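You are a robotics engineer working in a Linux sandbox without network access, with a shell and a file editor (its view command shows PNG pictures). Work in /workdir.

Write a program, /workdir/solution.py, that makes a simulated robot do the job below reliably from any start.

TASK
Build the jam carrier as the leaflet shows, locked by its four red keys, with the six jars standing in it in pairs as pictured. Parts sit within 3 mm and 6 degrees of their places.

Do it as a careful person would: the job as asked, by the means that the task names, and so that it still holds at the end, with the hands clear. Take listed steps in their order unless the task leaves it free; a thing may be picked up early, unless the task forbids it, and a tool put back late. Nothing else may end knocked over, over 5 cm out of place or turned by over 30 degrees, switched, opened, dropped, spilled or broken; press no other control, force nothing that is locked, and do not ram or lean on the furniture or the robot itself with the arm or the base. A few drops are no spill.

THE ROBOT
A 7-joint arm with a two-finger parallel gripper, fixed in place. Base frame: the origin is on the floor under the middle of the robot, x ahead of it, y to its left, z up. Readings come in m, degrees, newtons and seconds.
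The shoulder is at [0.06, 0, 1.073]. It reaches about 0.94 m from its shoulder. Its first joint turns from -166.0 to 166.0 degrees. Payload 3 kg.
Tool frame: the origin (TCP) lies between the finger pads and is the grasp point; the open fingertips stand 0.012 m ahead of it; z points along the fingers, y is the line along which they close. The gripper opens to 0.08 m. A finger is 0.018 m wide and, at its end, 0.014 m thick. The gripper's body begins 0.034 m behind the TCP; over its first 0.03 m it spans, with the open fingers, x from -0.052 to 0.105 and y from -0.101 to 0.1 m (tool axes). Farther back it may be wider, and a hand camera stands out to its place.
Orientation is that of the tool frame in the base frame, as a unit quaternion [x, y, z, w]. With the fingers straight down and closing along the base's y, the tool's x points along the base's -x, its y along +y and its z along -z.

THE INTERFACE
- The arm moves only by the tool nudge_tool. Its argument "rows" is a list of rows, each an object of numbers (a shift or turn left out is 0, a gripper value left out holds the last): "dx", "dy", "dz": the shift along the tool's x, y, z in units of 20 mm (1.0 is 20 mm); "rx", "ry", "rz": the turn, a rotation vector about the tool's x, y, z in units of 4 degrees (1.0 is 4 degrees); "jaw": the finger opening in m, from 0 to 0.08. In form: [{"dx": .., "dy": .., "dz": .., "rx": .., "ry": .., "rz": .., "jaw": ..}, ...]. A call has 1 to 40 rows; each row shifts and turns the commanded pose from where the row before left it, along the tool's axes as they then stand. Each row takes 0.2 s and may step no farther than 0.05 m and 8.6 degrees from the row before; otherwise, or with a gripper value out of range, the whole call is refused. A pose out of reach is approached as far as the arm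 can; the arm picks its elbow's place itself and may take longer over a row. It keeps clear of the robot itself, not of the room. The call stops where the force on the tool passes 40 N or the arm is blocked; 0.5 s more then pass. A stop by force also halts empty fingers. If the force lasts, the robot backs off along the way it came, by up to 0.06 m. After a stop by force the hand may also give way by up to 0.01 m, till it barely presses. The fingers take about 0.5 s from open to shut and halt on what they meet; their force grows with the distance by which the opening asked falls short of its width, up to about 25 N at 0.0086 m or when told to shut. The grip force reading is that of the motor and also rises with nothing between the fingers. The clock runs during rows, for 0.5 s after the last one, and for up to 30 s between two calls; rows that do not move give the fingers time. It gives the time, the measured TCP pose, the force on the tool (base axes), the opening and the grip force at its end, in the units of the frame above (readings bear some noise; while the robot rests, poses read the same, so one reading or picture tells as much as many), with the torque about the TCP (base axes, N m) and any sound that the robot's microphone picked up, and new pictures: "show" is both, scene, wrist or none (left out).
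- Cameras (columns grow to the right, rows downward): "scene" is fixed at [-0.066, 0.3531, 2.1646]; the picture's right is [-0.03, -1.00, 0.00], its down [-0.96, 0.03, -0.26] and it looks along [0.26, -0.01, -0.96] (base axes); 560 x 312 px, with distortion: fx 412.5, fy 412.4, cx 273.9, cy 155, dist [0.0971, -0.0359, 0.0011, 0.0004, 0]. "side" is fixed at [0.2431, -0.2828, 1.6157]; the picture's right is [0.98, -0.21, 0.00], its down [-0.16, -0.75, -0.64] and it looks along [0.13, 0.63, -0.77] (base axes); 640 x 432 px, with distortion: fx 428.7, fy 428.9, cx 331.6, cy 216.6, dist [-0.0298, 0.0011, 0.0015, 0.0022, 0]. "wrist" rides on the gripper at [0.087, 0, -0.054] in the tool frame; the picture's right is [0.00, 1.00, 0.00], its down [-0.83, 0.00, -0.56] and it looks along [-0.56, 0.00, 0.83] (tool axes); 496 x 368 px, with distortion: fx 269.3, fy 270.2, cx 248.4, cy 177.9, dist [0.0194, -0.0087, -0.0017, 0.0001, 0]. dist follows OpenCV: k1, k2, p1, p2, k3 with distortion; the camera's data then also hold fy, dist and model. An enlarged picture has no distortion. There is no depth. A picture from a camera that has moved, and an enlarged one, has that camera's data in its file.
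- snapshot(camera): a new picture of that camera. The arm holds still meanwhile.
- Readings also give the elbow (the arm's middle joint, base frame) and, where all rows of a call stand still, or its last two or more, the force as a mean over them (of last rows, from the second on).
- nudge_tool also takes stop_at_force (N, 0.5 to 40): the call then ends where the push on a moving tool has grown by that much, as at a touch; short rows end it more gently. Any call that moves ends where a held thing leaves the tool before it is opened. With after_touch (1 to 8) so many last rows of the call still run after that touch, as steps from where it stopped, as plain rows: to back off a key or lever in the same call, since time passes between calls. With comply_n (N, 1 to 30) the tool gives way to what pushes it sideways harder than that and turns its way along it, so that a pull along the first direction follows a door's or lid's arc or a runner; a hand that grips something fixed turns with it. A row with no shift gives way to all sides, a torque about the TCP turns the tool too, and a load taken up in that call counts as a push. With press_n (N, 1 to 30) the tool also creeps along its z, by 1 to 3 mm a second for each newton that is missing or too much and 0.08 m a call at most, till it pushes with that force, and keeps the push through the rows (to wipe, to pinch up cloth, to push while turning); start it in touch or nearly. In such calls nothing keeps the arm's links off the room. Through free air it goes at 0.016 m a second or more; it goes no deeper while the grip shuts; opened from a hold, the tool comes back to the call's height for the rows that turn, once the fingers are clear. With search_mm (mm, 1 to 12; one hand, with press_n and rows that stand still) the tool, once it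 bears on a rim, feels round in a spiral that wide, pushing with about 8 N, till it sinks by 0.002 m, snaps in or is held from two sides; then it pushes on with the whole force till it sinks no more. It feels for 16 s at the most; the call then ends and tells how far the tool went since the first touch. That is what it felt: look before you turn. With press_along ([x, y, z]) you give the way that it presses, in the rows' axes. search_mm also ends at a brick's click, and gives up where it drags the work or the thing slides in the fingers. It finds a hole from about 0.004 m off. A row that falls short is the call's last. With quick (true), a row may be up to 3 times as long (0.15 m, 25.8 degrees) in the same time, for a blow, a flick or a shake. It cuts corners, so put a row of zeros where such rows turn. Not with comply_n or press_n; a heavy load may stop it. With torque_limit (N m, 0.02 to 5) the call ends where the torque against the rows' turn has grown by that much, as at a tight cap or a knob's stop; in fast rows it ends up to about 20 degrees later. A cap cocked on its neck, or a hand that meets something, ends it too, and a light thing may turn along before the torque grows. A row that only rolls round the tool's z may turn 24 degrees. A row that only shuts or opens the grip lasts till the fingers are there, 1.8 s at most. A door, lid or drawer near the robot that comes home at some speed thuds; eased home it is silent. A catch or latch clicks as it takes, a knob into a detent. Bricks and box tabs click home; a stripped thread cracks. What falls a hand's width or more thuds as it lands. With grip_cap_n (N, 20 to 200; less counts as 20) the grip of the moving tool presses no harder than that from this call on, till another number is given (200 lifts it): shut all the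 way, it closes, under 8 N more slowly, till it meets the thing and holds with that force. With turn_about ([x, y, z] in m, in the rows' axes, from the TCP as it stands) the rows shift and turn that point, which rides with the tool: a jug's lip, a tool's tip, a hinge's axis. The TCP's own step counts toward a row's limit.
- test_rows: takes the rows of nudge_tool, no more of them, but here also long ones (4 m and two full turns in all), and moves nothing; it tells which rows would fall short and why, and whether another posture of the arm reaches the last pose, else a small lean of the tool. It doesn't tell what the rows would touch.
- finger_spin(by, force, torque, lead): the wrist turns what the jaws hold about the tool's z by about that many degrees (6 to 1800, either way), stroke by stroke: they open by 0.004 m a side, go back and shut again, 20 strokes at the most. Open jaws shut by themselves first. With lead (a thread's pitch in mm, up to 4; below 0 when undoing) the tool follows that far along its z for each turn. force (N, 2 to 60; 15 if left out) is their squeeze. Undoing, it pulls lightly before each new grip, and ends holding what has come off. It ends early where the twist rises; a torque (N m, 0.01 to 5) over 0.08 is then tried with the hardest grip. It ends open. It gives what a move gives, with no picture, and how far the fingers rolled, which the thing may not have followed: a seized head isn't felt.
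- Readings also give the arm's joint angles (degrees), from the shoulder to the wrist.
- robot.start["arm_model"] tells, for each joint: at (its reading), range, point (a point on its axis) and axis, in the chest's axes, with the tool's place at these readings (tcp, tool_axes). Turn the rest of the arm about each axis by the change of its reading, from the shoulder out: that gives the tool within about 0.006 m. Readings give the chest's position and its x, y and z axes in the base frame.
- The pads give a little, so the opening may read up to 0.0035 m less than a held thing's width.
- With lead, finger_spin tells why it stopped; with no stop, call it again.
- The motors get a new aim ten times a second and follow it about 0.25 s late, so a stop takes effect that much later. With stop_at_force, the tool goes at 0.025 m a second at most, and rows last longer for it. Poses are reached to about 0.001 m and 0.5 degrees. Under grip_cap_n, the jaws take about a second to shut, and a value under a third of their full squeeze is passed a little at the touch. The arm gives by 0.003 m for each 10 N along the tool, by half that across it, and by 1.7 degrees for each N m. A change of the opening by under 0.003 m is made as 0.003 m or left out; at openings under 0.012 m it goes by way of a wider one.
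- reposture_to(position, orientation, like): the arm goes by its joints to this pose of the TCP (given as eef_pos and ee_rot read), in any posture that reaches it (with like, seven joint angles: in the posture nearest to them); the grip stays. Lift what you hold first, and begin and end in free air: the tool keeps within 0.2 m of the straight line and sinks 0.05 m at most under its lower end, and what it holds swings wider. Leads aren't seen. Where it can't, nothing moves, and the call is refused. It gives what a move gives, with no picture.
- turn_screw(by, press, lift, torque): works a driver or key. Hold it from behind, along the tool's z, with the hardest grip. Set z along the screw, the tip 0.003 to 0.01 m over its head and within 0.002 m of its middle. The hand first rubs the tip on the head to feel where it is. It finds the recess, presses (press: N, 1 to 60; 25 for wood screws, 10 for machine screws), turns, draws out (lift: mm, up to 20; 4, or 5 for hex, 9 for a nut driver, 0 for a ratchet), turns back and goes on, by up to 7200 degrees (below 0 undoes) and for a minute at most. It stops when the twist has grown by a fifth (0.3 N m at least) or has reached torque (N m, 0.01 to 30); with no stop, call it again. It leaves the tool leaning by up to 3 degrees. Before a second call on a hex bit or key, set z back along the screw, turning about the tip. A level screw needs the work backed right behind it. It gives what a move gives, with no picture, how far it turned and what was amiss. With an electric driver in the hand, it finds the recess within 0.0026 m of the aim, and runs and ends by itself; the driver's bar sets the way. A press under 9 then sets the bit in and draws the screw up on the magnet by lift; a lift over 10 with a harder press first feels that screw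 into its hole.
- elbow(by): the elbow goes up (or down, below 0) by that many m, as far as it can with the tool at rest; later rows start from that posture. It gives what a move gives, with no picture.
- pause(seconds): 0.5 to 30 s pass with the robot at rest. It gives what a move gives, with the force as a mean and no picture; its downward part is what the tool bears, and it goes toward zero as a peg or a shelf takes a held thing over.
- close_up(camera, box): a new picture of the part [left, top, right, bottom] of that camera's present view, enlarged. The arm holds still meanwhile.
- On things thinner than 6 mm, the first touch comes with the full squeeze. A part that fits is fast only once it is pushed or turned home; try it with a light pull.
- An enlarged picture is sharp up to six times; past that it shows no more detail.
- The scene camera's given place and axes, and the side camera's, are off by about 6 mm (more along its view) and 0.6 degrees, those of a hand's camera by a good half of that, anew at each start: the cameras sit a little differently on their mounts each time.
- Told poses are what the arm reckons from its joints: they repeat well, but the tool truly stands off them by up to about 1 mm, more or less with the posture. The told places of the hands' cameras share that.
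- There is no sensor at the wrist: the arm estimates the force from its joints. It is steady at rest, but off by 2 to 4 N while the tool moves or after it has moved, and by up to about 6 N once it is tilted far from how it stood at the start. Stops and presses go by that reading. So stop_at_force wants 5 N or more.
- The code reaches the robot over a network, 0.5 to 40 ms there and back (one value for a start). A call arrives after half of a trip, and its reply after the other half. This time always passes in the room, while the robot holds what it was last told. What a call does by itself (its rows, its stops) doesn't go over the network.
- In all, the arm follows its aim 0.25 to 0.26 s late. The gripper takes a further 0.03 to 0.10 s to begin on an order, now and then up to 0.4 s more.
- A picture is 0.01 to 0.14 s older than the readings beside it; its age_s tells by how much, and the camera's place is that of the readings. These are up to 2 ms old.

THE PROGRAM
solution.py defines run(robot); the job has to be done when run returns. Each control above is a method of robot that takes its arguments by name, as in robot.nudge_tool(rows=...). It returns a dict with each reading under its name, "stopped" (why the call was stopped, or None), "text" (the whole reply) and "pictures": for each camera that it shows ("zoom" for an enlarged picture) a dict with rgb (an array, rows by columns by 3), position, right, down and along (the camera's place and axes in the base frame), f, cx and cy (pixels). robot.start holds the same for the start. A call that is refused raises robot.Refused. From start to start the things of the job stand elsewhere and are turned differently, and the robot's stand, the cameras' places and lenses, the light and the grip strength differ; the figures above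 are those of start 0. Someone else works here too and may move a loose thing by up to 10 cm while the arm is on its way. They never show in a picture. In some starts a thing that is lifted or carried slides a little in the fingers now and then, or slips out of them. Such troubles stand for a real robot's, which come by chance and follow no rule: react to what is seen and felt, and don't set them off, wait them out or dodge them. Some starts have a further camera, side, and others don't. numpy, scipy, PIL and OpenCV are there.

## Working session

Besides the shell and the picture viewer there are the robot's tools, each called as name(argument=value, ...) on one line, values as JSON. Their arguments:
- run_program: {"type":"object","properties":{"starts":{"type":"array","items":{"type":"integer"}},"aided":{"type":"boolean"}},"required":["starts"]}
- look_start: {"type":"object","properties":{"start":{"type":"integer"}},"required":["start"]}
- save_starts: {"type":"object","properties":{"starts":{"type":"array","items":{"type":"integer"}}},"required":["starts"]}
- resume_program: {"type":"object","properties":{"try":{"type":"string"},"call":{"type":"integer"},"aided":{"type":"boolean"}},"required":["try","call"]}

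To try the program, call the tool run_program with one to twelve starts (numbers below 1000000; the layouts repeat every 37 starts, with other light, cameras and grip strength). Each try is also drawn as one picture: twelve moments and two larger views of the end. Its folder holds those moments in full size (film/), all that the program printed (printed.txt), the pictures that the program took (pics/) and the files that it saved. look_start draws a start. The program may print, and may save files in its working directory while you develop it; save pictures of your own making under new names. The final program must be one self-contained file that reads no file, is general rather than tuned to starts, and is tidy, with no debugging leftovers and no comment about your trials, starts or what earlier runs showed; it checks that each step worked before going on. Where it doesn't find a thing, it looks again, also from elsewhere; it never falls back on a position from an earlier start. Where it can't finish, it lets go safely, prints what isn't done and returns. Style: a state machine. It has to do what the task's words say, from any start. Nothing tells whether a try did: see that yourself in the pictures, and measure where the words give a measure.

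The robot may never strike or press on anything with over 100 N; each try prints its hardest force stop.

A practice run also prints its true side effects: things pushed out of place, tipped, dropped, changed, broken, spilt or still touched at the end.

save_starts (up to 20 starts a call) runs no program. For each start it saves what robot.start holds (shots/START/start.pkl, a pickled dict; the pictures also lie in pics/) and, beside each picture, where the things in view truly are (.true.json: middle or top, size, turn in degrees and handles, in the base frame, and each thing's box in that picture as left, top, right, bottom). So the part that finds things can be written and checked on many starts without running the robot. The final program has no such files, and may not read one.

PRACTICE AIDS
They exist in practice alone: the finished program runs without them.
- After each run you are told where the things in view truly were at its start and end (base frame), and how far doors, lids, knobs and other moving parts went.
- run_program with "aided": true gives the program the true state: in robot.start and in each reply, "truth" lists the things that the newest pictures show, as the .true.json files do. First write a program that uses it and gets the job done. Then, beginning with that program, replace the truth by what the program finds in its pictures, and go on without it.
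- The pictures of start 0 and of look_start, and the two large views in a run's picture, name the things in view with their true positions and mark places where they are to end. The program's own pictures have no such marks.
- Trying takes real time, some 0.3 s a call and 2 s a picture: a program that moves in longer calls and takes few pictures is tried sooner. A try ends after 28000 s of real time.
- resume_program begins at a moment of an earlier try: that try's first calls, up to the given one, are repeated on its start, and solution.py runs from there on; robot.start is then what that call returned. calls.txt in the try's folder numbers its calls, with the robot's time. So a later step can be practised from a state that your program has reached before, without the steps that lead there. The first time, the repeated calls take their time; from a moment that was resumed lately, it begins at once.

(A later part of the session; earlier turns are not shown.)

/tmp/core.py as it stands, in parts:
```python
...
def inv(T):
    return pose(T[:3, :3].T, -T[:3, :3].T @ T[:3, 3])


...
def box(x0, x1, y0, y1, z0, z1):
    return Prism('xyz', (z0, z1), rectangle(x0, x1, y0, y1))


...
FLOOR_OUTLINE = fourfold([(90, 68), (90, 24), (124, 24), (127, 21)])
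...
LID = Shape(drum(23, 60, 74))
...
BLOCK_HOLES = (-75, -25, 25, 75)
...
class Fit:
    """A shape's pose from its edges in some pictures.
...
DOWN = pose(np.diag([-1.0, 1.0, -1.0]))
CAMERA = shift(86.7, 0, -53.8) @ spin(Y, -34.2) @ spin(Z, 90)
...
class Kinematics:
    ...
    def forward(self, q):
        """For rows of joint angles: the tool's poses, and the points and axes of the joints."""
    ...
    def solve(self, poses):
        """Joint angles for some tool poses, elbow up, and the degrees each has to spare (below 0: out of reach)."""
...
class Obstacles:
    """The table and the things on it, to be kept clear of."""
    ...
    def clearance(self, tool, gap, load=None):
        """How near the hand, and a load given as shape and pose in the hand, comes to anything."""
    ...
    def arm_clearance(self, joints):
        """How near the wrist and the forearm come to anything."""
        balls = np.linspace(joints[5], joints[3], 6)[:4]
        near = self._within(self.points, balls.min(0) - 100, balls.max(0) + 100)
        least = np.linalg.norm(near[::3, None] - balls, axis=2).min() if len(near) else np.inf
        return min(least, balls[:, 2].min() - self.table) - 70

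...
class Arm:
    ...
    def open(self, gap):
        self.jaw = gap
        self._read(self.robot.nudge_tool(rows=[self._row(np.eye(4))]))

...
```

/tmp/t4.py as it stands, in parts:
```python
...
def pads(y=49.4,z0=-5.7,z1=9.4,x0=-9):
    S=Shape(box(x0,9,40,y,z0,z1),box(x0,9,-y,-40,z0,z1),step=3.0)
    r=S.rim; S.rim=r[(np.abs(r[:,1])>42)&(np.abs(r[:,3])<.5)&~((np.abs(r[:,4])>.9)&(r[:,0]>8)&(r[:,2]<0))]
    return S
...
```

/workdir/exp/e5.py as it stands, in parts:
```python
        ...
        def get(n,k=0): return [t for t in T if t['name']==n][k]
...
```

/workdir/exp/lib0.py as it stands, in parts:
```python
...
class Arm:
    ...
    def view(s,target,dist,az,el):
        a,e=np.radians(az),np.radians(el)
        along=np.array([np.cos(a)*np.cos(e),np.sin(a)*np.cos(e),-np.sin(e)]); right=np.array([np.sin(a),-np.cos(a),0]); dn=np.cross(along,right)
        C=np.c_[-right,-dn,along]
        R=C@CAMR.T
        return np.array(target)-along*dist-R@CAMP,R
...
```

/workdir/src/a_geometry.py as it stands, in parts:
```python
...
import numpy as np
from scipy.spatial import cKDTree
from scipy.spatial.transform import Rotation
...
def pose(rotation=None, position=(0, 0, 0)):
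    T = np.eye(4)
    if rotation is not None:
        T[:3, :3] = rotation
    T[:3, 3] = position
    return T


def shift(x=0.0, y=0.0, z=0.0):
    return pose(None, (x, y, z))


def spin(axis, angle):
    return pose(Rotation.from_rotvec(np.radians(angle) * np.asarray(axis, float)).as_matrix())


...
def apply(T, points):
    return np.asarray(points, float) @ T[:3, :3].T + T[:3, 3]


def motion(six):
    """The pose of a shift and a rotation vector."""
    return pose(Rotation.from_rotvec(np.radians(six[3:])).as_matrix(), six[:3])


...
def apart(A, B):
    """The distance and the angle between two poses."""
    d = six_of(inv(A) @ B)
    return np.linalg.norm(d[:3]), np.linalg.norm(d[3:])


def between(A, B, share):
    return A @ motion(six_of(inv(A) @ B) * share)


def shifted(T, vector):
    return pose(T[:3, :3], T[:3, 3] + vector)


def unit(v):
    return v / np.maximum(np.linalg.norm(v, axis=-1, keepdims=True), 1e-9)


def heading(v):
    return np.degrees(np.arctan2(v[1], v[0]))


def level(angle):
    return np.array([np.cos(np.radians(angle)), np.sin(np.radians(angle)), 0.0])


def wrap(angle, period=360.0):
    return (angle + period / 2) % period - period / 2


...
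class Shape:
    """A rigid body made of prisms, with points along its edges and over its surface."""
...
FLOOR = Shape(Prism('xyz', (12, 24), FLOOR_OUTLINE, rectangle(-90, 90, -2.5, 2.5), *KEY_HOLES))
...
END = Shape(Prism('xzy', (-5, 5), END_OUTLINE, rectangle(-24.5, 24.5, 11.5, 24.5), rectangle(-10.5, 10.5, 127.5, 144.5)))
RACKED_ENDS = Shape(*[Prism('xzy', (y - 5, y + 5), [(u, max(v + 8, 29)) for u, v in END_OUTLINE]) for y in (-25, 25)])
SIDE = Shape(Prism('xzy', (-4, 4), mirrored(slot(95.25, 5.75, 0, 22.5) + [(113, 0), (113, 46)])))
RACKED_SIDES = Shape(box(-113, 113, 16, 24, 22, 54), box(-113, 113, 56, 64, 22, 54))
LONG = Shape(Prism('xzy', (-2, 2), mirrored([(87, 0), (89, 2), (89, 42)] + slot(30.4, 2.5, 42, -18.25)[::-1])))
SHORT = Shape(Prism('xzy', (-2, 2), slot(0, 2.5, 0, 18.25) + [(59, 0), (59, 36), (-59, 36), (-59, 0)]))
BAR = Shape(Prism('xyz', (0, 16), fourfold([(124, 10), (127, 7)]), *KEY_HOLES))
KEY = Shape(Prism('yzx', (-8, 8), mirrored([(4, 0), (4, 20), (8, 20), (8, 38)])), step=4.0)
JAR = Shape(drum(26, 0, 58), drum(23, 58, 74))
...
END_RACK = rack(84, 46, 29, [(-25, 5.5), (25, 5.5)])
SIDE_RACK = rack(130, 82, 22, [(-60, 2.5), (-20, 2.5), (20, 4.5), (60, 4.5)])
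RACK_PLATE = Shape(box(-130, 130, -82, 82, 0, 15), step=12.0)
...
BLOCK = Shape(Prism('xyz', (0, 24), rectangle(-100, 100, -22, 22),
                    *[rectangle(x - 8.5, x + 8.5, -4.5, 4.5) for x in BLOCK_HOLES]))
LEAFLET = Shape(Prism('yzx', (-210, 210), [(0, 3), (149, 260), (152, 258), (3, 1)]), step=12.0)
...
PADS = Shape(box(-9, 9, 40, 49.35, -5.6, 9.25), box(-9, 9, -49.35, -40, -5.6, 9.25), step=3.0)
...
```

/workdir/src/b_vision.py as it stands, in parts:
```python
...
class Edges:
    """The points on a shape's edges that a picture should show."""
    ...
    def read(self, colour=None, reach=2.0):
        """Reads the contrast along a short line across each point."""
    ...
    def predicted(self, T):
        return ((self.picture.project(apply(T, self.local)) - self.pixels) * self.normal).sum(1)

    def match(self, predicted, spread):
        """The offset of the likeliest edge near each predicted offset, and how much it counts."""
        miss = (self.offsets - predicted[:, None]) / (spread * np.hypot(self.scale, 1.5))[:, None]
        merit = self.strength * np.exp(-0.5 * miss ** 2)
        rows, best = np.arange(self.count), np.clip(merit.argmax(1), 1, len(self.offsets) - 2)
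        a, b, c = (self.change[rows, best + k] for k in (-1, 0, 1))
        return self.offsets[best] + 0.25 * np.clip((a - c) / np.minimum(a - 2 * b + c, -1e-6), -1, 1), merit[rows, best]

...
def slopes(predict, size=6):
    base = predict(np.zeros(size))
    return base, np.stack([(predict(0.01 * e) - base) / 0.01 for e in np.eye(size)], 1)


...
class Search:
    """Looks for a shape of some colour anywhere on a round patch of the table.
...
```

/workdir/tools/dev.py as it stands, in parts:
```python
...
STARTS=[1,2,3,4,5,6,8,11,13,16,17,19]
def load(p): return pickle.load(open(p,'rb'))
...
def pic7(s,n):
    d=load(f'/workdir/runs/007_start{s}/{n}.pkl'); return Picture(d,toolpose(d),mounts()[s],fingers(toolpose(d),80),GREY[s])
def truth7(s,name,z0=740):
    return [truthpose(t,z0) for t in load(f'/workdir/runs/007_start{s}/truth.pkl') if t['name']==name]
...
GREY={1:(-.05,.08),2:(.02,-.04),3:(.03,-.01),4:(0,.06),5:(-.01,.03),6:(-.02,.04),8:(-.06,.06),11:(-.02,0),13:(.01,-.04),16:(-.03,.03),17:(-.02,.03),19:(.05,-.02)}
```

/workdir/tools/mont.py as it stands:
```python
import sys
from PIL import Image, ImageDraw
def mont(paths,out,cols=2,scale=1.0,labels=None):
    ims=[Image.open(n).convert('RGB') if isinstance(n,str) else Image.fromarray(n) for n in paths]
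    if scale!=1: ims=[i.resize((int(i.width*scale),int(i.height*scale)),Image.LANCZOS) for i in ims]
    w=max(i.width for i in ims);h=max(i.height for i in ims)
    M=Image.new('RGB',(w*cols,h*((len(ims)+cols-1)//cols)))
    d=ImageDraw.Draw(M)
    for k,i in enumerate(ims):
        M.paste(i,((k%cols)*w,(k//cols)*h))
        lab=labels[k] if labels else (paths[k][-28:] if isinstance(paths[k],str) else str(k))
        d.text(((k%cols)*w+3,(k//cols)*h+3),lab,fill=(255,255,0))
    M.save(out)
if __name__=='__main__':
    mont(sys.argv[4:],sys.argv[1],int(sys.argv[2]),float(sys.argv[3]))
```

View /workdir/pics/m.png

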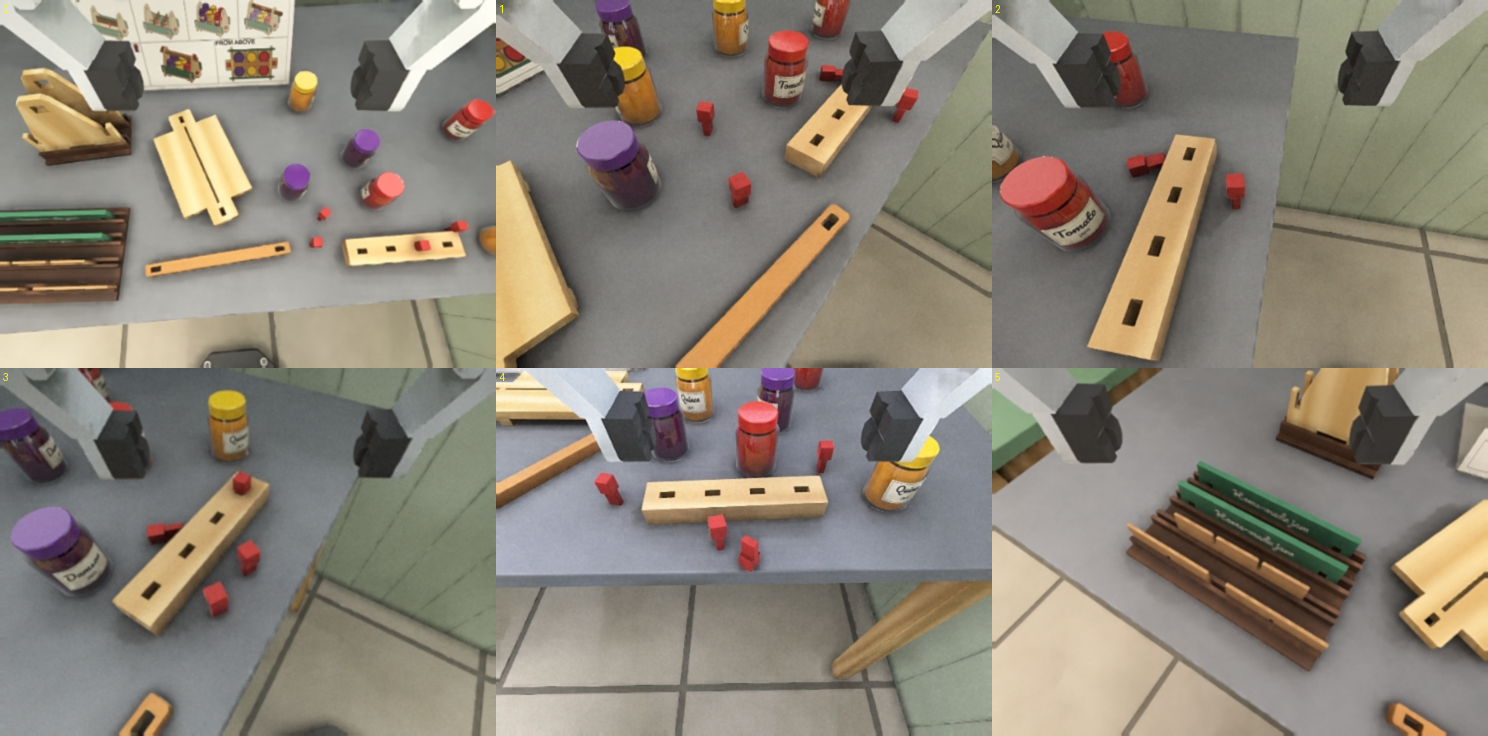

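```bash
cd /workdir && cat > src/d_world.py <<'E'


# ---------------------------------------------------------------- the things

UPRIGHT = np.eye(4)
BOTH_WAYS = (UPRIGHT, spin(Z, 180))


def grasp(x, z, lean=0.0, back=0.0):
    """The tool's pose on a part, closing along the part's y. A positive lean lifts the camera."""
    return shift(x, 0, z) @ DOWN @ spin(Y, lean) @ shift(0, 0, -back)


class Kind:
    """A sort of thing: how it looks, how it may rest, and its grasps, each with a cost."""

    def __init__(self, name, shape, colour, count=1, width=0.0, jaw=0.0, grasps=(), period=180, rests=(UPRIGHT,)):
        self.name, self.shape, self.colour, self.count = name, shape, colour, count
        self.width, self.jaw, self.grasps, self.period, self.rests = width, jaw, list(grasps), period, rests
        self.turns = [spin(Z, a) for a in range(0, 360, max(period, 15))]


KEY_RESTS = (UPRIGHT, shift(0, 0, 8) @ spin(Y, 90), shift(0, 0, 8) @ spin(X, 90), shift(0, 0, 38) @ spin(X, 180))
KEY_GRASPS = [(abs(lean) / 30 + abs(back - 4) / 6, grasp(0, 29, lean, back))
              for lean in (0, -15, 15, -30, 30, -38, -41, -44, 45, -55, 55, 65, -70, 80, -90, 95, -110, 110, -130, 130, -150, 150)
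              for back in (4, 8, 12)]

CARRIER_FLOOR = Kind('floor', FLOOR, 'wood', 1, 48, 66, [(0, grasp(x, 20)) for x in (-111, 111)])
CARRIER_END = Kind('end', END, 'wood', 2, 10, 26,
                   [(abs(lean) / 8, grasp(0, 152, lean)) for lean in (0, 10, -10, 20, -20, 30, -30, 45, -45, 60, -60)])
CARRIER_SIDE = Kind('side', SIDE, 'green', 2, 8, 22,
                    [(abs(x + 33) / 20 + abs(lean) / 8, grasp(x, 38, lean)) for x in (-33, -10, 15) for lean in (0, 15, -15)])
LONG_DIVIDER = Kind('long divider', LONG, 'wood', 1, 4, 18, [(abs(x - 22) / 4, grasp(x, 35)) for x in (20, 22, 24)])
SHORT_DIVIDER = Kind('short divider', SHORT, 'wood', 2, 4, 18,
                     [(abs(lean - 30) / 10, grasp(x, 29, lean, 2)) for x in (40, 46) for lean in (20, 25, 30, 35, 40, 45)])
HANDLE_BAR = Kind('bar', BAR, 'wood', 1, 20, 38, [(abs(lean) / 10, grasp(-20, 14, lean)) for lean in (0, 15, 30)])
RED_KEY = Kind('key', KEY, 'red', 4, 16, 28, KEY_GRASPS, rests=KEY_RESTS)
JARS = [Kind(name + ' jar', JAR, colour, 2, 46, 60,
             [(abs(lean) / 8, grasp(0, 69, lean)) for lean in (0, 10, -10, 20, -20, 30, -30, 45, -45)], period=1)
        for name, colour in (('damson', 'purple'), ('quince', 'yellow'), ('tomato', 'red'))]
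RACK_OF_ENDS = Kind('rack of the ends', END_RACK, 'wood')
RACK_OF_SIDES = Kind('rack of the sides', SIDE_RACK, 'wood')
KEY_BLOCK = Kind('key block', BLOCK, 'wood')
STANDING_LEAFLET = Kind('leaflet', LEAFLET, 'paper', period=360)
KINDS = [CARRIER_FLOOR, RACK_OF_SIDES, RACK_OF_ENDS, *JARS, KEY_BLOCK, HANDLE_BAR, STANDING_LEAFLET, RED_KEY]
RACKED = {RACK_OF_ENDS: [(CARRIER_END, 0, -25), (CARRIER_END, 0, 25)],
          RACK_OF_SIDES: [(CARRIER_SIDE, 0, 20), (CARRIER_SIDE, 0, 60), (LONG_DIVIDER, 0, -20),
                          (SHORT_DIVIDER, -71, -60), (SHORT_DIVIDER, 71, -60)]}


class Thing:
    """`seat` is the pose in the carrier, once the thing is built in."""

    def __init__(self, kind, T):
        self.kind, self.shape, self.pose, self.seat = kind, kind.shape, T, None

    @property
    def middle(self):
        return apply(self.pose, self.shape.middle)

    @property
    def corners(self):
        return apply(self.pose, self.shape.corners)

    @property
    def level_frame(self):
        """A frame at the thing's middle with z up and x along the thing."""
        along = self.pose[:3, 0] if abs(self.pose[2, 0]) < 0.7 else self.pose[:3, 2]
        return shift(*self.middle) @ spin(Z, heading(along))


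class World:
    """What is known of the things on the table."""

    def __init__(self, table):
        self.table, self.things = table, []
        self.floor = self.outline = None

    def of(self, kind):
        return [t for t in self.things if t.kind is kind]

    def built(self):
        return [t for t in self.things if t.seat is not None]

    def bodies(self, *but):
        return [(t.shape, t.pose) for t in self.things if t not in but]

    def known(self, *but):
        return [(t.shape, t.pose, t.kind.colour) for t in self.things if t not in but]

    def obstacles(self, *but):
        return Obstacles(self.bodies(*but), self.table)

    def add(self, kind, T):
        thing = Thing(kind, T)
        self.things.append(thing)
        self.things += [Thing(part, T @ shift(x, y, 8)) for part, x, y in RACKED.get(kind, ())]
        if kind is CARRIER_FLOOR:
            self.floor, thing.seat = thing, UPRIGHT
        return thing

    def place_carrier(self, T):
        for thing in self.built():
            thing.pose = T @ thing.seat

    def inside(self, points):
        """How far each point is within the part of the table that is known to be there."""
        return -(points[..., :2] @ self.outline[:, :2].T + self.outline[:, 2]).max(-1)


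def calibrate(pictures, floor):
    """The hand camera's true mount and the floor's pose, from the floor's edges and those of the finger pads."""
    still = copy.copy(pictures[0])
    still.rgb, still.maps = np.median([p.rgb for p in pictures], 0), {}
    still.tool, still.camera, still.in_front = np.eye(4), CAMERA, []
    sightings = []
    for picture in pictures + [still]:
        shape, guess, slack = (PADS, UPRIGHT, (4, 4, 4, 0.3, 0.3, 0.3)) if picture is still else (FLOOR, floor, (5, 5, 6, 1, 1, 1))
        fit = Fit(shape, guess, [picture], slack)
        if fit.support > 0.4 and fit.seen > 20:
            edges = Edges(picture, shape, fit.pose, spacing=2.0 if picture is still else 4.0).read()
            found, merit = edges.match(np.zeros(edges.count), 0.5)
            sightings.append((edges, found, np.sqrt(merit * (3 if picture is still else 1))))
    slack = np.array([4, 4, 6, 0.4, 0.4, 0.4, 20, 20, 20, 0.01, 0.01, 10])

    def misses(x):
        out = [x / slack]
        for edges, found, weight in sightings:
            edges.picture.camera = edges.picture.tool @ CAMERA @ motion(x[:6])
            out.append(weight * (edges.predicted(UPRIGHT if edges.picture is still else floor @ motion(x[6:])) - found))
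        return np.concatenate(out)

    best = np.zeros(12)
    for _ in range(4):
        miss, J = slopes(lambda d: misses(best + d), 12)
        best = best - np.linalg.lstsq(J, miss, rcond=None)[0]
    return CAMERA @ motion(best[:6]), floor @ motion(best[6:])


def table_grey(pictures):
    """The colour cast of the camera, from the grey table that fills most of its view."""
    chroma = np.vstack([p.chroma()[::4, ::4].reshape(-1, 2) + p.grey for p in pictures])
    grey = np.zeros(2)
    for reach in (0.2, 0.1, 0.06):
        grey = np.median(chroma[np.linalg.norm(chroma - grey, axis=1) < reach], 0)
    return tuple(grey)


def recognise(kind, pictures, known, middle, radius):
    """The likeliest pose of a thing of that kind on a patch of the table, or None."""
    def search(shape, colour, where=middle, reach=radius, least=0.45):
        fits = Search(pictures, colour, known, where, reach).best(shape, kind.rests, kind.period, 2)
        return fits[0].pose if fits and fits[0].merit > least else None

    if kind is RACK_OF_ENDS:
        return search(RACKED_ENDS, 'wood')
    if kind is RACK_OF_SIDES:
        plate = search(RACK_PLATE, 'brown', least=0.1)
        sides = None if plate is None else search(RACKED_SIDES, 'green', plate[:3, 3], 120, 0.3)
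        return None if sides is None else min(sides, sides @ shift(0, 80) @ spin(Z, 180), key=lambda T: apart(T, plate)[0])
    return search(kind.shape, kind.colour, least=0.2 if kind in JARS else 0.45)
E
sed -i 's/^from scipy.spatial import cKDTree/from scipy.spatial import ConvexHull, cKDTree/' src/a_geometry.py
cat > /tmp/k1.py <<'E'
import sys; sys.path.insert(0,'/workdir/tools')
from dev import *
W=load('/workdir/exp/W.pkl'); ims=[]
for s in eval(sys.argv[1]):
    w=W[s]; world=World(740)
    for n,k in (('floor',CARRIER_FLOOR),('srack',RACK_OF_SIDES),('ends',RACK_OF_ENDS),('purple',JARS[0]),('yellow',JARS[1]),('red',JARS[2]),('block',KEY_BLOCK),('bar',HANDLE_BAR)):
        for T in w[n]: world.add(k,T)
    pics=[pic7(s,n) for n in ('sv0','sv1','sv2','fl0','fl3','er0') if os.path.exists(f'runs/007_start{s}/{n}.pkl')]
    print(s,'grey',np.round(table_grey(pics),2),GREY[s])
    t=time.time(); T=truth7(s,'wooden key'); known=world.known()
    for i in range(5):
        f=Search(pics,'red',known,world.of(KEY_BLOCK)[0].pose[:3,3],400).best(KEY,KEY_RESTS,360,2)
        if not f: break
        b=f[0]; m=apply(b.pose,KEY.middle); known.append((KEY,b.pose,'red'))
        print('  ',np.round(m),np.round(b.pose[2,:3]),'merit %.2f sup %.2f'%(b.merit,b.support),'d=%.0f'%min(np.linalg.norm((t_[:3,3]-m)[:2]) for t_ in T))
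    print('  t',round(time.time()-t,1))
E
python /tmp/k1.py "[2,4,11,13,3,8]"
```

```text
2 grey [ 0.01 -0.03] (0.02, -0.04)
   [ 126. -575.  748.] [-1.  0.  0.] merit 0.79 sup 0.64 d=2
   [ 306. -488.  759.] [ 0. -0.  1.] merit 0.78 sup 0.61 d=1
   [ 277. -385.  759.] [0. 0. 1.] merit 0.75 sup 0.58 d=2
   [  73. -487.  759.] [-0.  0.  1.] merit 0.75 sup 0.57 d=3
   [ 416. -678.  759.] [0. 0. 1.] merit 0.21 sup 0.00 d=221
  t 5.3
4 grey [-0.02  0.07] (0, 0.06)
   [467. 244. 758.] [-0.  0.  1.] merit 0.77 sup 0.61 d=1
   [687. 106. 759.] [-0.  0.  1.] merit 0.80 sup 0.69 d=0
   [515.  72. 759.] [-0.  0. -1.] merit 0.82 sup 0.72 d=1
   [510. 111. 759.] [0. 0. 1.] merit 0.72 sup 0.53 d=0
   [581. 281. 759.] [0. 0. 1.] merit 0.24 sup 0.00 d=119
  t 5.1
11 grey [-0.03  0.01] (-0.02, 0)
   [448. 196. 748.] [-1. -0.  0.] merit 0.78 sup 0.65 d=1
   [478. 101. 759.] [-0. -0. -1.] merit 0.77 sup 0.63 d=4
   [347. 158. 759.] [-0. -0.  1.] merit 0.82 sup 0.77 d=1
   [379. 119. 759.] [-0.  0. -1.] merit 0.78 sup 0.72 d=3
   [425. 262. 759.] [0. 0. 1.] merit 0.16 sup 0.00 d=70
  t 5.0
13 grey [ 0.   -0.03] (0.01, -0.04)
   [501. 218. 757.] [-0. -0.  1.] merit 0.73 sup 0.52 d=2
   [553. 238. 756.] [-0.  0.  1.] merit 0.78 sup 0.61 d=2
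   [687.  44. 757.] [0. 0. 1.] merit 0.78 sup 0.74 d=5
   [617.  75. 757.] [-0.  0. -1.] merit 0.80 sup 0.74 d=8
   [567. 310. 757.] [0. 0. 1.] merit 0.33 sup 0.00 d=73
  t 5.3
3 grey [ 0.02 -0.01] (0.03, -0.01)
   [ 540. -198.  758.] [-0.  0.  1.] merit 0.84 sup 0.71 d=1
   [ 534. -575.  758.] [0. 0. 1.] merit 0.78 sup 0.63 d=0
   [ 487. -488.  758.] [0. 0. 1.] merit 0.78 sup 0.64 d=1
   [ 441. -277.  758.] [0. 0. 1.] merit 0.67 sup 0.46 d=2
   [ 504. -258.  747.] [-1.  0.  0.] merit 0.20 sup 0.00 d=66
  t 5.1
8 grey [-0.08  0.08] (-0.06, 0.06)
   [401. 177. 759.] [-0. -0.  1.] merit 0.72 sup 0.56 d=1
   [637. -86. 759.] [-0. -0.  1.] merit 0.74 sup 0.62 d=1
   [510.  39. 759.] [-0.  0.  1.] merit 0.79 sup 0.68 d=2
   [553. 162. 759.] [0. 0. 1.] merit 0.73 sup 0.61 d=1
   [537. 242. 748.] [-1.  0.  0.] merit 0.46 sup 0.00 d=81
  t 5.3
```

```bash
cd /workdir && python - <<'E'
s=open('src/d_world.py').read()
s=s.replace("""    def __init__(self, name, shape, colour, count=1, width=0.0, jaw=0.0, grasps=(), period=180, rests=(UPRIGHT,)):
        self.name, self.shape, self.colour, self.count = name, shape, colour, count
""","""    def __init__(self, name, shape, colour, count=1, width=0, jaw=0, grasps=(), period=180, rests=(UPRIGHT,), sight=None):
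        self.name, self.shape, self.colour, self.count, self.sight = name, shape, colour, count, sight or shape
""")
s=s.replace("""             [(abs(lean) / 8, grasp(0, 69, lean)) for lean in (0, 10, -10, 20, -20, 30, -30, 45, -45)], period=1)""",
"""             [(abs(lean) / 8, grasp(0, 70, lean, abs(lean) / 15)) for lean in (0, 10, -10, 20, -20, 30, -30, 45, -45)],
             period=1, sight=LID)""")
s=s.replace("""        fits = Search(pictures, colour, known, where, reach).best(shape, kind.rests, kind.period, 2)
        return fits[0].pose if fits and fits[0].merit > least else None
""","""        period = kind.period if len(kind.rests) == 1 else 360
        fits = Search(pictures, colour, known, where, reach).best(shape, kind.rests, period, 2)
        return fits[0].pose if fits and fits[0].merit > least and fits[0].support > least / 2 else None
""")
s=s.replace("BOTH_WAYS = (UPRIGHT, spin(Z, 180))\n","BOTH_WAYS = (UPRIGHT, spin(Z, 180))\n")
open('src/d_world.py','w').write(s)
E
cat > src/e_plan.py <<'E'


# ---------------------------------------------------------------- planning

HOVER = 100.0
MOVABLE = {RED_KEY: 2.0, HANDLE_BAR: 4.0, **{jar: 2.0 for jar in JARS}}
# The room that building needs, in the carrier's frame: half length, half width and the height that may stand there.
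ROOM = ((160, 90, 0), (255, 25, 0), (195, 115, 48), (130, 175, 85), (370, 110, 110))


class Step:
    """A part to be built in. Each goal is a seat in the carrier and the pose at which the part is lowered."""

    def __init__(self, kind, method, seats, away=0.0, proud=0.0, turns=None):
        self.kind, self.method, self.thing = kind, method, None
        self.goals = [(end @ seat @ turn, end @ shift(-away, 0, proud) @ seat @ turn)
                      for end, seat in seats for turn in turns or kind.turns]


def leaflet_steps():
    def pair(kind, method, seat, **options):
        return [Step(kind, method, [(end, seat)], **options) for end in BOTH_WAYS]

    return (pair(CARRIER_END, 'slide_on', shift(-95) @ spin(Z, 90), away=47)
            + pair(RED_KEY, 'drop_key', shift(-108.5, 0, 4))
            + pair(CARRIER_SIDE, 'hang_side', shift(0, 64, 24))
            + [Step(LONG_DIVIDER, 'set_divider', [(UPRIGHT, shift(0, 0, 18))])]
            + pair(SHORT_DIVIDER, 'cross_divider', shift(30.4, 0, 24) @ spin(Z, 90), proud=8)
            + [Step(JARS[k], 'stand_jar', [(UPRIGHT, shift(61 * (k - 1), y, 24))]) for k in (1, 0, 2) for y in (-31, 31)]
            + [Step(HANDLE_BAR, 'thread_bar', [(end, shift(0, 0, 128)) for end in BOTH_WAYS], away=245, turns=[UPRIGHT])]
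            + pair(RED_KEY, 'drop_key', shift(-108.5, 0, 124)))


class Move:
    """A thing, the grasp on it and where it is lowered: in the carrier for a step, else on the table."""

    def __init__(self, cost, thing, turn, hold, entry, method, step=None, seat=None):
        self.cost, self.thing, self.turn, self.hold = cost, thing, turn, hold
        self.entry, self.method, self.step, self.seat = entry, method, step, seat


def intrusion(points, T, room=ROOM):
    """How deep each point reaches into the room of a carrier standing at T."""
    x, y, z = np.abs(apply(inv(T), points)).T
    return np.max([np.where(z >= height, np.minimum(length - x, width - y), -99) for length, width, height in room], 0)


class Planner:
    def __init__(self, world, kinematics):
        self.world, self.kinematics = world, kinematics

    def costs(self, tools, gap, obstacles, rises=(0, 15, 40, 70, HOVER), least=1.5):
        """For each pose of the tool, what it costs to come down to it; infinite where it can't."""
        q, spare = self.kinematics.solve(tools)
        above, spare_above = self.kinematics.solve([shifted(T, rises[-1] * Z) for T in tools])
        spare = np.where(np.abs(above - q)[:, 6] < 60, np.minimum(spare, spare_above), -1)
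        joints = self.kinematics.forward(q)[1]
        costs = np.full(len(tools), np.inf)
        for k in np.flatnonzero(spare > 2):
            room = obstacles.arm_clearance(joints[k])
            for rise in rises:
                if room > least:
                    room = min(room, obstacles.clearance(shifted(tools[k], rise * Z), gap))
            if room > least:
                costs[k] = max(8 - room, 0) ** 2 / 8 + max(14 - spare[k], 0) ** 2 / 40
        return costs

    def narrow(self, holds, poses, gap, obstacles):
        """Keeps the holds (cost, grasp, ...) that work on a part at one of the poses, and appends its number."""
        if not holds:
            return []
        costs = self.costs([T @ hold[1] for hold in holds for T in poses], gap, obstacles).reshape(len(holds), -1)
        return sorted(((hold[0] + cost.min(), *hold[1:], cost.argmin()) for hold, cost in zip(holds, costs)
                       if cost.min() < np.inf), key=lambda hold: hold[0])

    def picks(self, holds, kind, T, obstacles):
        return self.narrow(holds, [T @ turn for turn in kind.turns], kind.jaw, obstacles)

    def intruders(self):
        return [t for t in self.world.things if t.kind in MOVABLE and t.seat is None
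                and intrusion(apply(t.pose, t.shape.cloud), self.world.floor.pose).max() > 0]

    def step(self, step):
        """The next move toward a step: the step itself, a new grip for its part, or a thing out of the way."""
        world, kind = self.world, step.kind
        loose = [t for t in world.of(kind) if t.seat is None]
        arrivals = self.narrow(kind.grasps, [world.floor.pose @ entry for _, entry in step.goals], kind.width + 6,
                               world.obstacles(*loose))
        moves = []
        for thing in loose:
            for cost, hold, goal, turn in self.picks(arrivals, kind, thing.pose, world.obstacles())[:1]:
                seat, entry = step.goals[goal]
                cost += np.linalg.norm(thing.middle - self.kinematics.shoulder) / 100
                moves.append(Move(cost, thing, kind.turns[turn], hold, entry, step.method, step, seat))
        if moves:
            return min(moves, key=lambda move: move.cost)
        loose.sort(key=lambda t: -t.pose[2, 2])
        for attempt in (self.aside, self.make_room):
            for thing in loose if arrivals else ():
                move = attempt(thing, arrivals)
                if move:
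                    return move
        return None

    def spots(self, thing, rest, site, avoid=()):
        """Poses on free parts of the table, outside the room of the site, the roomiest first."""
        world = self.world
        others = np.vstack([apply(T, shape.cloud[::3]) for shape, T in world.bodies(thing)] + list(avoid))
        tree = cKDTree(others[:, :2])
        places = self.grid(25)
        places = places[tree.query(places[:, :2])[0] > 25]
        centred = shift(*-apply(rest, thing.shape.middle)[:2]) @ rest
        outline = apply(centred, thing.shape.cloud[::9])
        ranked = []
        for yaw in range(0, 360, 30) if thing.kind.period > 1 else (0,):
            points = apply(spin(Z, yaw), outline) + places[:, None]
            flat = points.reshape(-1, 3)
            room = tree.query(flat[:, :2])[0].reshape(len(places), -1).min(1)
            free = (intrusion(flat, site).reshape(len(places), -1).max(1) < -8) & (world.inside(points).min(1) > -10)
            cost = 0.05 * np.linalg.norm(places - thing.middle, axis=1) - np.minimum(room, 90)
            ranked += [(cost[k], shift(*places[k]) @ spin(Z, yaw) @ centred) for k in np.flatnonzero(free & (room > 14))]
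        return [T for _, T in sorted(ranked, key=lambda spot: spot[0])]

    def grid(self, pitch):
        """Places on the table within easy reach."""
        span = np.arange(-760, 761, pitch)
        places = np.array([(x, y, 0) for x in span for y in span if 330 < np.hypot(x, y) < 750], float)
        places += np.r_[self.kinematics.shoulder[:2], self.world.table]
        return places[self.world.inside(places) > 0]

    def aside(self, thing, onward=None, site=None, avoid=(), ignoring=()):
        """A move that stands a thing on a free spot, from where one of the holds `onward` can take it."""
        world, kind = self.world, thing.kind
        grasps = kind.grasps + [(cost + 1, spin(Z, 90) @ hold) for cost, hold in kind.grasps if kind is RED_KEY]
        picks = self.picks(grasps, kind, thing.pose, world.obstacles(*ignoring))
        obstacles = world.obstacles(thing, *ignoring)
        for rest in kind.rests[:3] if picks else ():
            ending = rest is kind.rests[0]
            if not ending and onward is not None and thing.pose[2, 2] > -0.5:
                break
            holds = [hold for hold in picks if (rest @ hold[1])[2, 2] < -0.3 and abs((rest @ hold[1])[2, 1]) < 0.1]
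            for spot in self.spots(thing, rest, world.floor.pose if site is None else site, avoid)[:150] if holds else ():
                if ending and onward is not None and not self.picks(onward, kind, spot, obstacles):
                    continue
                for cost, hold, turn, end in self.narrow(holds[:12], [spot @ T for T in self.stands(kind, rest)],
                                                         kind.width + 10, obstacles)[:1]:
                    return Move(cost, thing, kind.turns[turn], hold, spot @ self.stands(kind, rest)[end], 'set_down')
        return None

    @staticmethod
    def stands(kind, rest):
        return kind.turns

    def make_room(self, thing, onward=None, site=None):
        """A move that takes away a thing that keeps the hand from this one."""
        near = sorted((t for t in self.world.things if t.kind in MOVABLE and t.seat is None and t is not thing),
                      key=lambda t: np.linalg.norm(apply(t.pose, t.shape.cloud) - thing.middle, axis=1).min())[:4]
        for group in [g for size in (1, 2, 3) for g in itertools.combinations(near, size)]:
            if self.aside(thing, onward, site, ignoring=group):
                ring = np.array([thing.middle + r * level(a) for r in (50, 100) for a in range(0, 360, 20)])
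                for blocker in group:
                    move = self.aside(blocker, site=site, avoid=[ring])
                    if move:
                        return move
        return None

    def site(self):
        """Where to build: the floor's pose there, and the grasp that drags it there if it has to move."""
        world = self.world
        floor = world.floor
        things = [t for t in world.things if t is not floor and t.kind is not CARRIER_END]
        clouds = [np.vstack([apply(t.pose, t.shape.rim[::14, :3]), t.corners]) for t in things]
        points, first = np.vstack(clouds), np.cumsum([0] + [len(c) for c in clouds[:-1]])
        prices = np.array([MOVABLE.get(t.kind, 1000.0) for t in things])
        feet = np.array([(x, y, 0) for x in (-150, 150) for y in (-80, 80)])

        def price(depths):
            depths = np.maximum.reduceat(depths, first)
            return np.where(depths > 0, prices, 0.3 * np.clip(1 + depths / 15, 0, 1)).sum()

        places = self.grid(20)
        places = places[np.linalg.norm(places - floor.pose[:3, 3], axis=1) < 260]
        yaw = heading(floor.pose[:3, 0])
        ranked = [(price(intrusion(points, floor.pose)), floor.pose)]
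        for place, turn in itertools.product(places, range(-90, 91, 10)):
            T = shift(*place) @ spin(Z, yaw + turn)
            cost = 2.5 + np.linalg.norm(place - floor.pose[:3, 3]) / 150 + abs(turn) / 60
            if cost < ranked[0][0] + 8 and world.inside(apply(T, feet)).min() > -15:
                ranked.append((cost + price(intrusion(points, T)), T))
        fixed = world.obstacles(floor, *[t for t in world.things if t.kind in MOVABLE or t.kind is CARRIER_END])
        best = (np.inf, None, None, None)
        for cost, T in sorted(ranked, key=lambda site: site[0])[:400]:
            if cost >= min(best[0], 500):
                break
            cost += self.awkwardness(T, fixed)
            if T is floor.pose or cost >= best[0]:
                best = min(best, (cost, T, None, []), key=lambda site: site[0])
                continue
            path = self.drag_path(T)
            depths = np.max([intrusion(points, step, ((131, 30, 0), (95, 73, 0))) for step in path[2:]], 0)
            blockers = [t for t, depth in zip(things, np.maximum.reduceat(depths, first)) if depth > 0]
            cost += price(np.maximum(depths, intrusion(points, T))) - price(intrusion(points, T))
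            if cost < best[0]:
                cleared = [t for t in things if t.kind in MOVABLE and (t in blockers or intrusion(t.corners, T).max() > 0)]
                obstacles = world.obstacles(floor, *cleared)
                for hold in [g @ turn for _, g in CARRIER_FLOOR.grasps for turn in BOTH_WAYS]:
                    tools = [step @ hold for step in path]
                    rolls = self.kinematics.solve(tools)[0][:, 6]
                    strain = self.costs(tools, CARRIER_FLOOR.jaw, obstacles, least=5).max() if np.ptp(rolls) < 160 else np.inf
                    best = min(best, (cost + strain, T, hold, blockers), key=lambda site: site[0])
        return best

    def drag_path(self, site):
        """The floor's poses from where it lies to a site."""
        start = self.world.floor.pose
        way, turn = site[:3, 3] - start[:3, 3], wrap(heading(site[:3, 0]) - heading(start[:3, 0]))
        return [shifted(start, share * way) @ spin(Z, share * turn) for share in np.linspace(0, 1, 9)]

    def awkwardness(self, site, obstacles):
        """What the poses cost that leave the arm the least choice."""
        keys = [site @ end @ shift(-108.5, 0, 4) @ grasp(0, 29, -41, 12) for end in BOTH_WAYS]
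        sides = [site @ end @ shift(0, 64, 24) @ turn @ grasp(-33, 38) for end in BOTH_WAYS for turn in BOTH_WAYS]
        ends = [site @ end @ shift(-142, 0, 0) @ spin(Z, a) @ grasp(0, 152) for end in BOTH_WAYS for a in (90, -90)]
        bars = [site @ end @ shift(x, 0, 128) @ grasp(-20, 14) for end in BOTH_WAYS for x in (-245, 90)]
        costs = self.costs(keys + sides + ends + bars, 20, obstacles)
        return costs[:2].sum() + costs[2:10].reshape(4, 2).min(1).sum() + costs[10:].reshape(2, 2).max(1).min()

    def view(self, target, distance, azimuths, elevations, obstacles, gap, shown=None):
        """The first of these views on a place that the arm can take; `shown` tells whether an eye would see it."""
        tools = [shift(*target) @ spin(Z, azimuth) @ DOWN @ spin(Y, elevation - 55.8) @ shift(*-apply(CAMERA, distance * Z))
                 for azimuth in azimuths for elevation in elevations]
        for tool, cost in zip(tools, self.costs(tools, gap, obstacles, rises=(0,), least=15)):
            if cost < 1 and (shown is None or shown((tool @ CAMERA)[:3, 3])):
                return tool
        return None

    def route(self, start, goal, gap, obstacles, load=None):
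        """Poses that lead from start to goal clear of everything, as low as may be; or None."""
        ends = [min(obstacles.clearance(T, gap, load), 25) for T in (start, goal)]
        for rise in (None, 0, 40, 90, 150, 220, 300):
            height = max(start[2, 3], goal[2, 3]) + (rise or 0)
            up, over = (start, goal) if rise is None else (self.lifted(start, height), self.lifted(goal, height))
            path = self.line(start, up) + self.sweep(up, over) + self.line(over, goal)
            q, spare = self.kinematics.solve(path)
            joints = self.kinematics.forward(q)[1]
            if np.abs(np.diff(q, axis=0)).max(initial=0) < 40 and all(
                    min(obstacles.clearance(T, gap, load), obstacles.arm_clearance(arm) + 15)
                    > min(25, *[room + 0.2 * apart(end, T)[0] - 1 for room, end in zip(ends, (start, goal))])
                    for T, arm in zip(path, joints)):
                return path[-1::-2][::-1]
        return None

    def lifted(self, T, height):
        """The pose raised to a height and drawn in as far as the arm's reach asks."""
        inward = unit((self.kinematics.shoulder - T[:3, 3]) * (1, 1, 0))
        tools = [shifted(T, (height - T[2, 3]) * Z + drawn * inward) for drawn in range(0, 300, 20)]
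        return tools[np.argmax(self.kinematics.solve(tools)[1] > 1)]

    @staticmethod
    def line(start, goal):
        count = int(np.ceil(apart(start, goal)[0] / 19))
        return [between(start, goal, (k + 1) / count) for k in range(count)]

    def sweep(self, start, goal):
        """Poses from start to goal with all joints turning evenly."""
        first, last = self.kinematics.solve([start, goal])[0]
        dense = self.kinematics.forward(np.linspace(first, last, 60))[0]
        steps = np.array([apart(a, b) for a, b in zip(dense, dense[1:])])
        count = int(np.max(steps / (19, 3.7)) * len(steps)) + 1
        return list(self.kinematics.forward(np.linspace(first, last, count + 1)[1:-1])[0] if count > 1 else []) + [goal]
E
cat >> tools/dev.py <<'E'
def world7(s):
    """world from the offline recognition of runs/007"""
    w=load('/workdir/exp/W.pkl')[s]; world=World(740)
    for n,k in (('floor',CARRIER_FLOOR),('srack',RACK_OF_SIDES),('ends',RACK_OF_ENDS),('purple',JARS[0]),('yellow',JARS[1]),('red',JARS[2]),('block',KEY_BLOCK),('bar',HANDLE_BAR),('leaf',STANDING_LEAFLET),('key',RED_KEY)):
        for T in w.get(n,[]): world.add(k,T)
    world.outline=ConvexHull(np.vstack([t.corners[:,:2] for t in world.things])).equations
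    return world
COL={'floor':(230,200,120),'rack of the sides':(120,70,40),'rack of the ends':(170,110,60),'tomato jar':(220,40,40),'quince jar':(230,220,40),'damson jar':(150,60,200),'key block':(200,170,120),'bar':(255,140,30),'leaflet':(230,230,230),'key':(255,0,0)}
def plot(world,extra=()):
    a=heading(world.of(STANDING_LEAFLET)[0].pose[:3,3]-(60,0,0)); V=spin(Z,90-a)@shift(-60,0,0)
    im=np.full((350,500,3),60,np.uint8); k=0.4
    def px(P): P=apply(V,P); return np.c_[250+P[:,0]*k,350-(P[:,1]-150)*k].astype(np.int32)
    for r in (400,500,600,700,800): cv2.circle(im,(250,410),int(r*k),(100,100,100))
    for t in world.things:
        if t.kind.name in COL: cv2.fillPoly(im,[cv2.convexHull(px(t.corners)) if t.kind.name!='floor' else px(apply(t.pose,np.c_[FLOOR_OUTLINE,np.zeros(16)]))],COL[t.kind.name])
    for shape,T in extra: cv2.polylines(im,[cv2.convexHull(px(apply(T,shape.corners)))],True,(0,255,255))
    return im
E
cat > /tmp/k2.py <<'E'
import sys; sys.path.insert(0,'/workdir/tools')
from dev import *
W=load('/workdir/exp/W.pkl')
for s in STARTS:
    W[s]['key']=[]; pickle.dump(W,open('/workdir/exp/W.pkl','wb')); world=world7(s)
    pics=[pic7(s,n) for n in ('sv1','sv2','fl0','key1a','key1b','key2a','key2b') if os.path.exists(f'runs/007_start{s}/{n}.pkl')]
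    B=world.of(KEY_BLOCK)[0].pose; l=''
    for i in range(4):
        T=recognise(RED_KEY,pics,world.known(),B[:3,3],400)
        if T is None: l+=' none'; continue
        m=apply(T,KEY.middle)
        for x in BLOCK_HOLES:
            if np.linalg.norm((apply(B,(x,0,0))-m)[:2])<12: T=B@shift(x,0,4); l+=' inblock'
        world.add(RED_KEY,T); W[s]['key'].append(T); l+=str(np.round(T[2,:3]).astype(int))
    print(s,l)
pickle.dump(W,open('/workdir/exp/W.pkl','wb'))
E
python /tmp/k2.py
cat > /tmp/p1.py <<'E'
import sys; sys.path.insert(0,'/workdir/tools')
from dev import *
ims=[]
for s in eval(sys.argv[1]):
    world=world7(s); P=Planner(world,Kinematics(load(f'/workdir/shots/{s}/start.pkl')))
    t=time.time(); cost,T,hold,blockers=P.site()
    print(s,'cost %.1f'%cost,'drag' if hold is not None else 'stay',None if T is None else np.round(apart(T,world.floor.pose)),blockers and [b.kind.name for b in blockers],'t %.1f'%(time.time()-t))
    ims.append(plot(world,[] if T is None else [(FLOOR,T),(Shape(box(-255,255,-25,25,0,1),step=50),T),(Shape(box(-160,160,-90,90,0,1),step=50),T)]))
mont(ims,'/workdir/pics/m.png',4,labels=[str(s) for s in eval(sys.argv[1])])
E
python /tmp/p1.py STARTS
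```

```text
1 [0 0 1] inblock[0 0 1] inblock[0 0 1] inblock[0 0 1]
2 [0 1 0][0 0 1][0 0 1][0 0 1]
3 [0 0 1][0 0 1][0 0 1] inblock[0 0 1]
4 [0 0 1][0 0 1][ 0  0 -1][0 0 1]
5 [0 0 1][0 0 1][0 0 1][0 0 1]
6 [0 0 1][0 0 1][0 0 1] inblock[0 0 1]
8 [0 0 1][0 0 1][0 0 1][0 0 1]
11 [0 0 1][-1  0  0][0 0 1] inblock[0 0 1]
13 [0 0 1][0 0 1] inblock[0 0 1][0 0 1]
16 [0 0 1][0 0 1][0 0 1] inblock[0 0 1]
17 [0 0 1][0 0 1][0 0 1][0 0 1]
19 [0 0 1][0 0 1][0 0 1] inblock[0 0 1]
1 cost inf stay None None t 9.3
2 cost 9.8 drag [72. 30.] ['damson jar'] t 2.6
3 cost 9.8 drag [66. 10.] ['bar'] t 2.4
4 cost inf stay None None t 11.2
5 cost inf stay None None t 10.1
6 cost 10.7 drag [63. 90.] ['bar'] t 8.2
8 cost 9.6 drag [91. 10.] ['bar'] t 2.8
11 cost 8.1 drag [28. 40.] [] t 4.1
13 cost 13.5 drag [83. 20.] ['bar'] t 10.8
16 cost inf stay None None t 9.8
17 cost 10.6 drag [79. 10.] ['bar'] t 6.7
19 cost 10.7 drag [107.  80.] ['bar'] t 4.9
```

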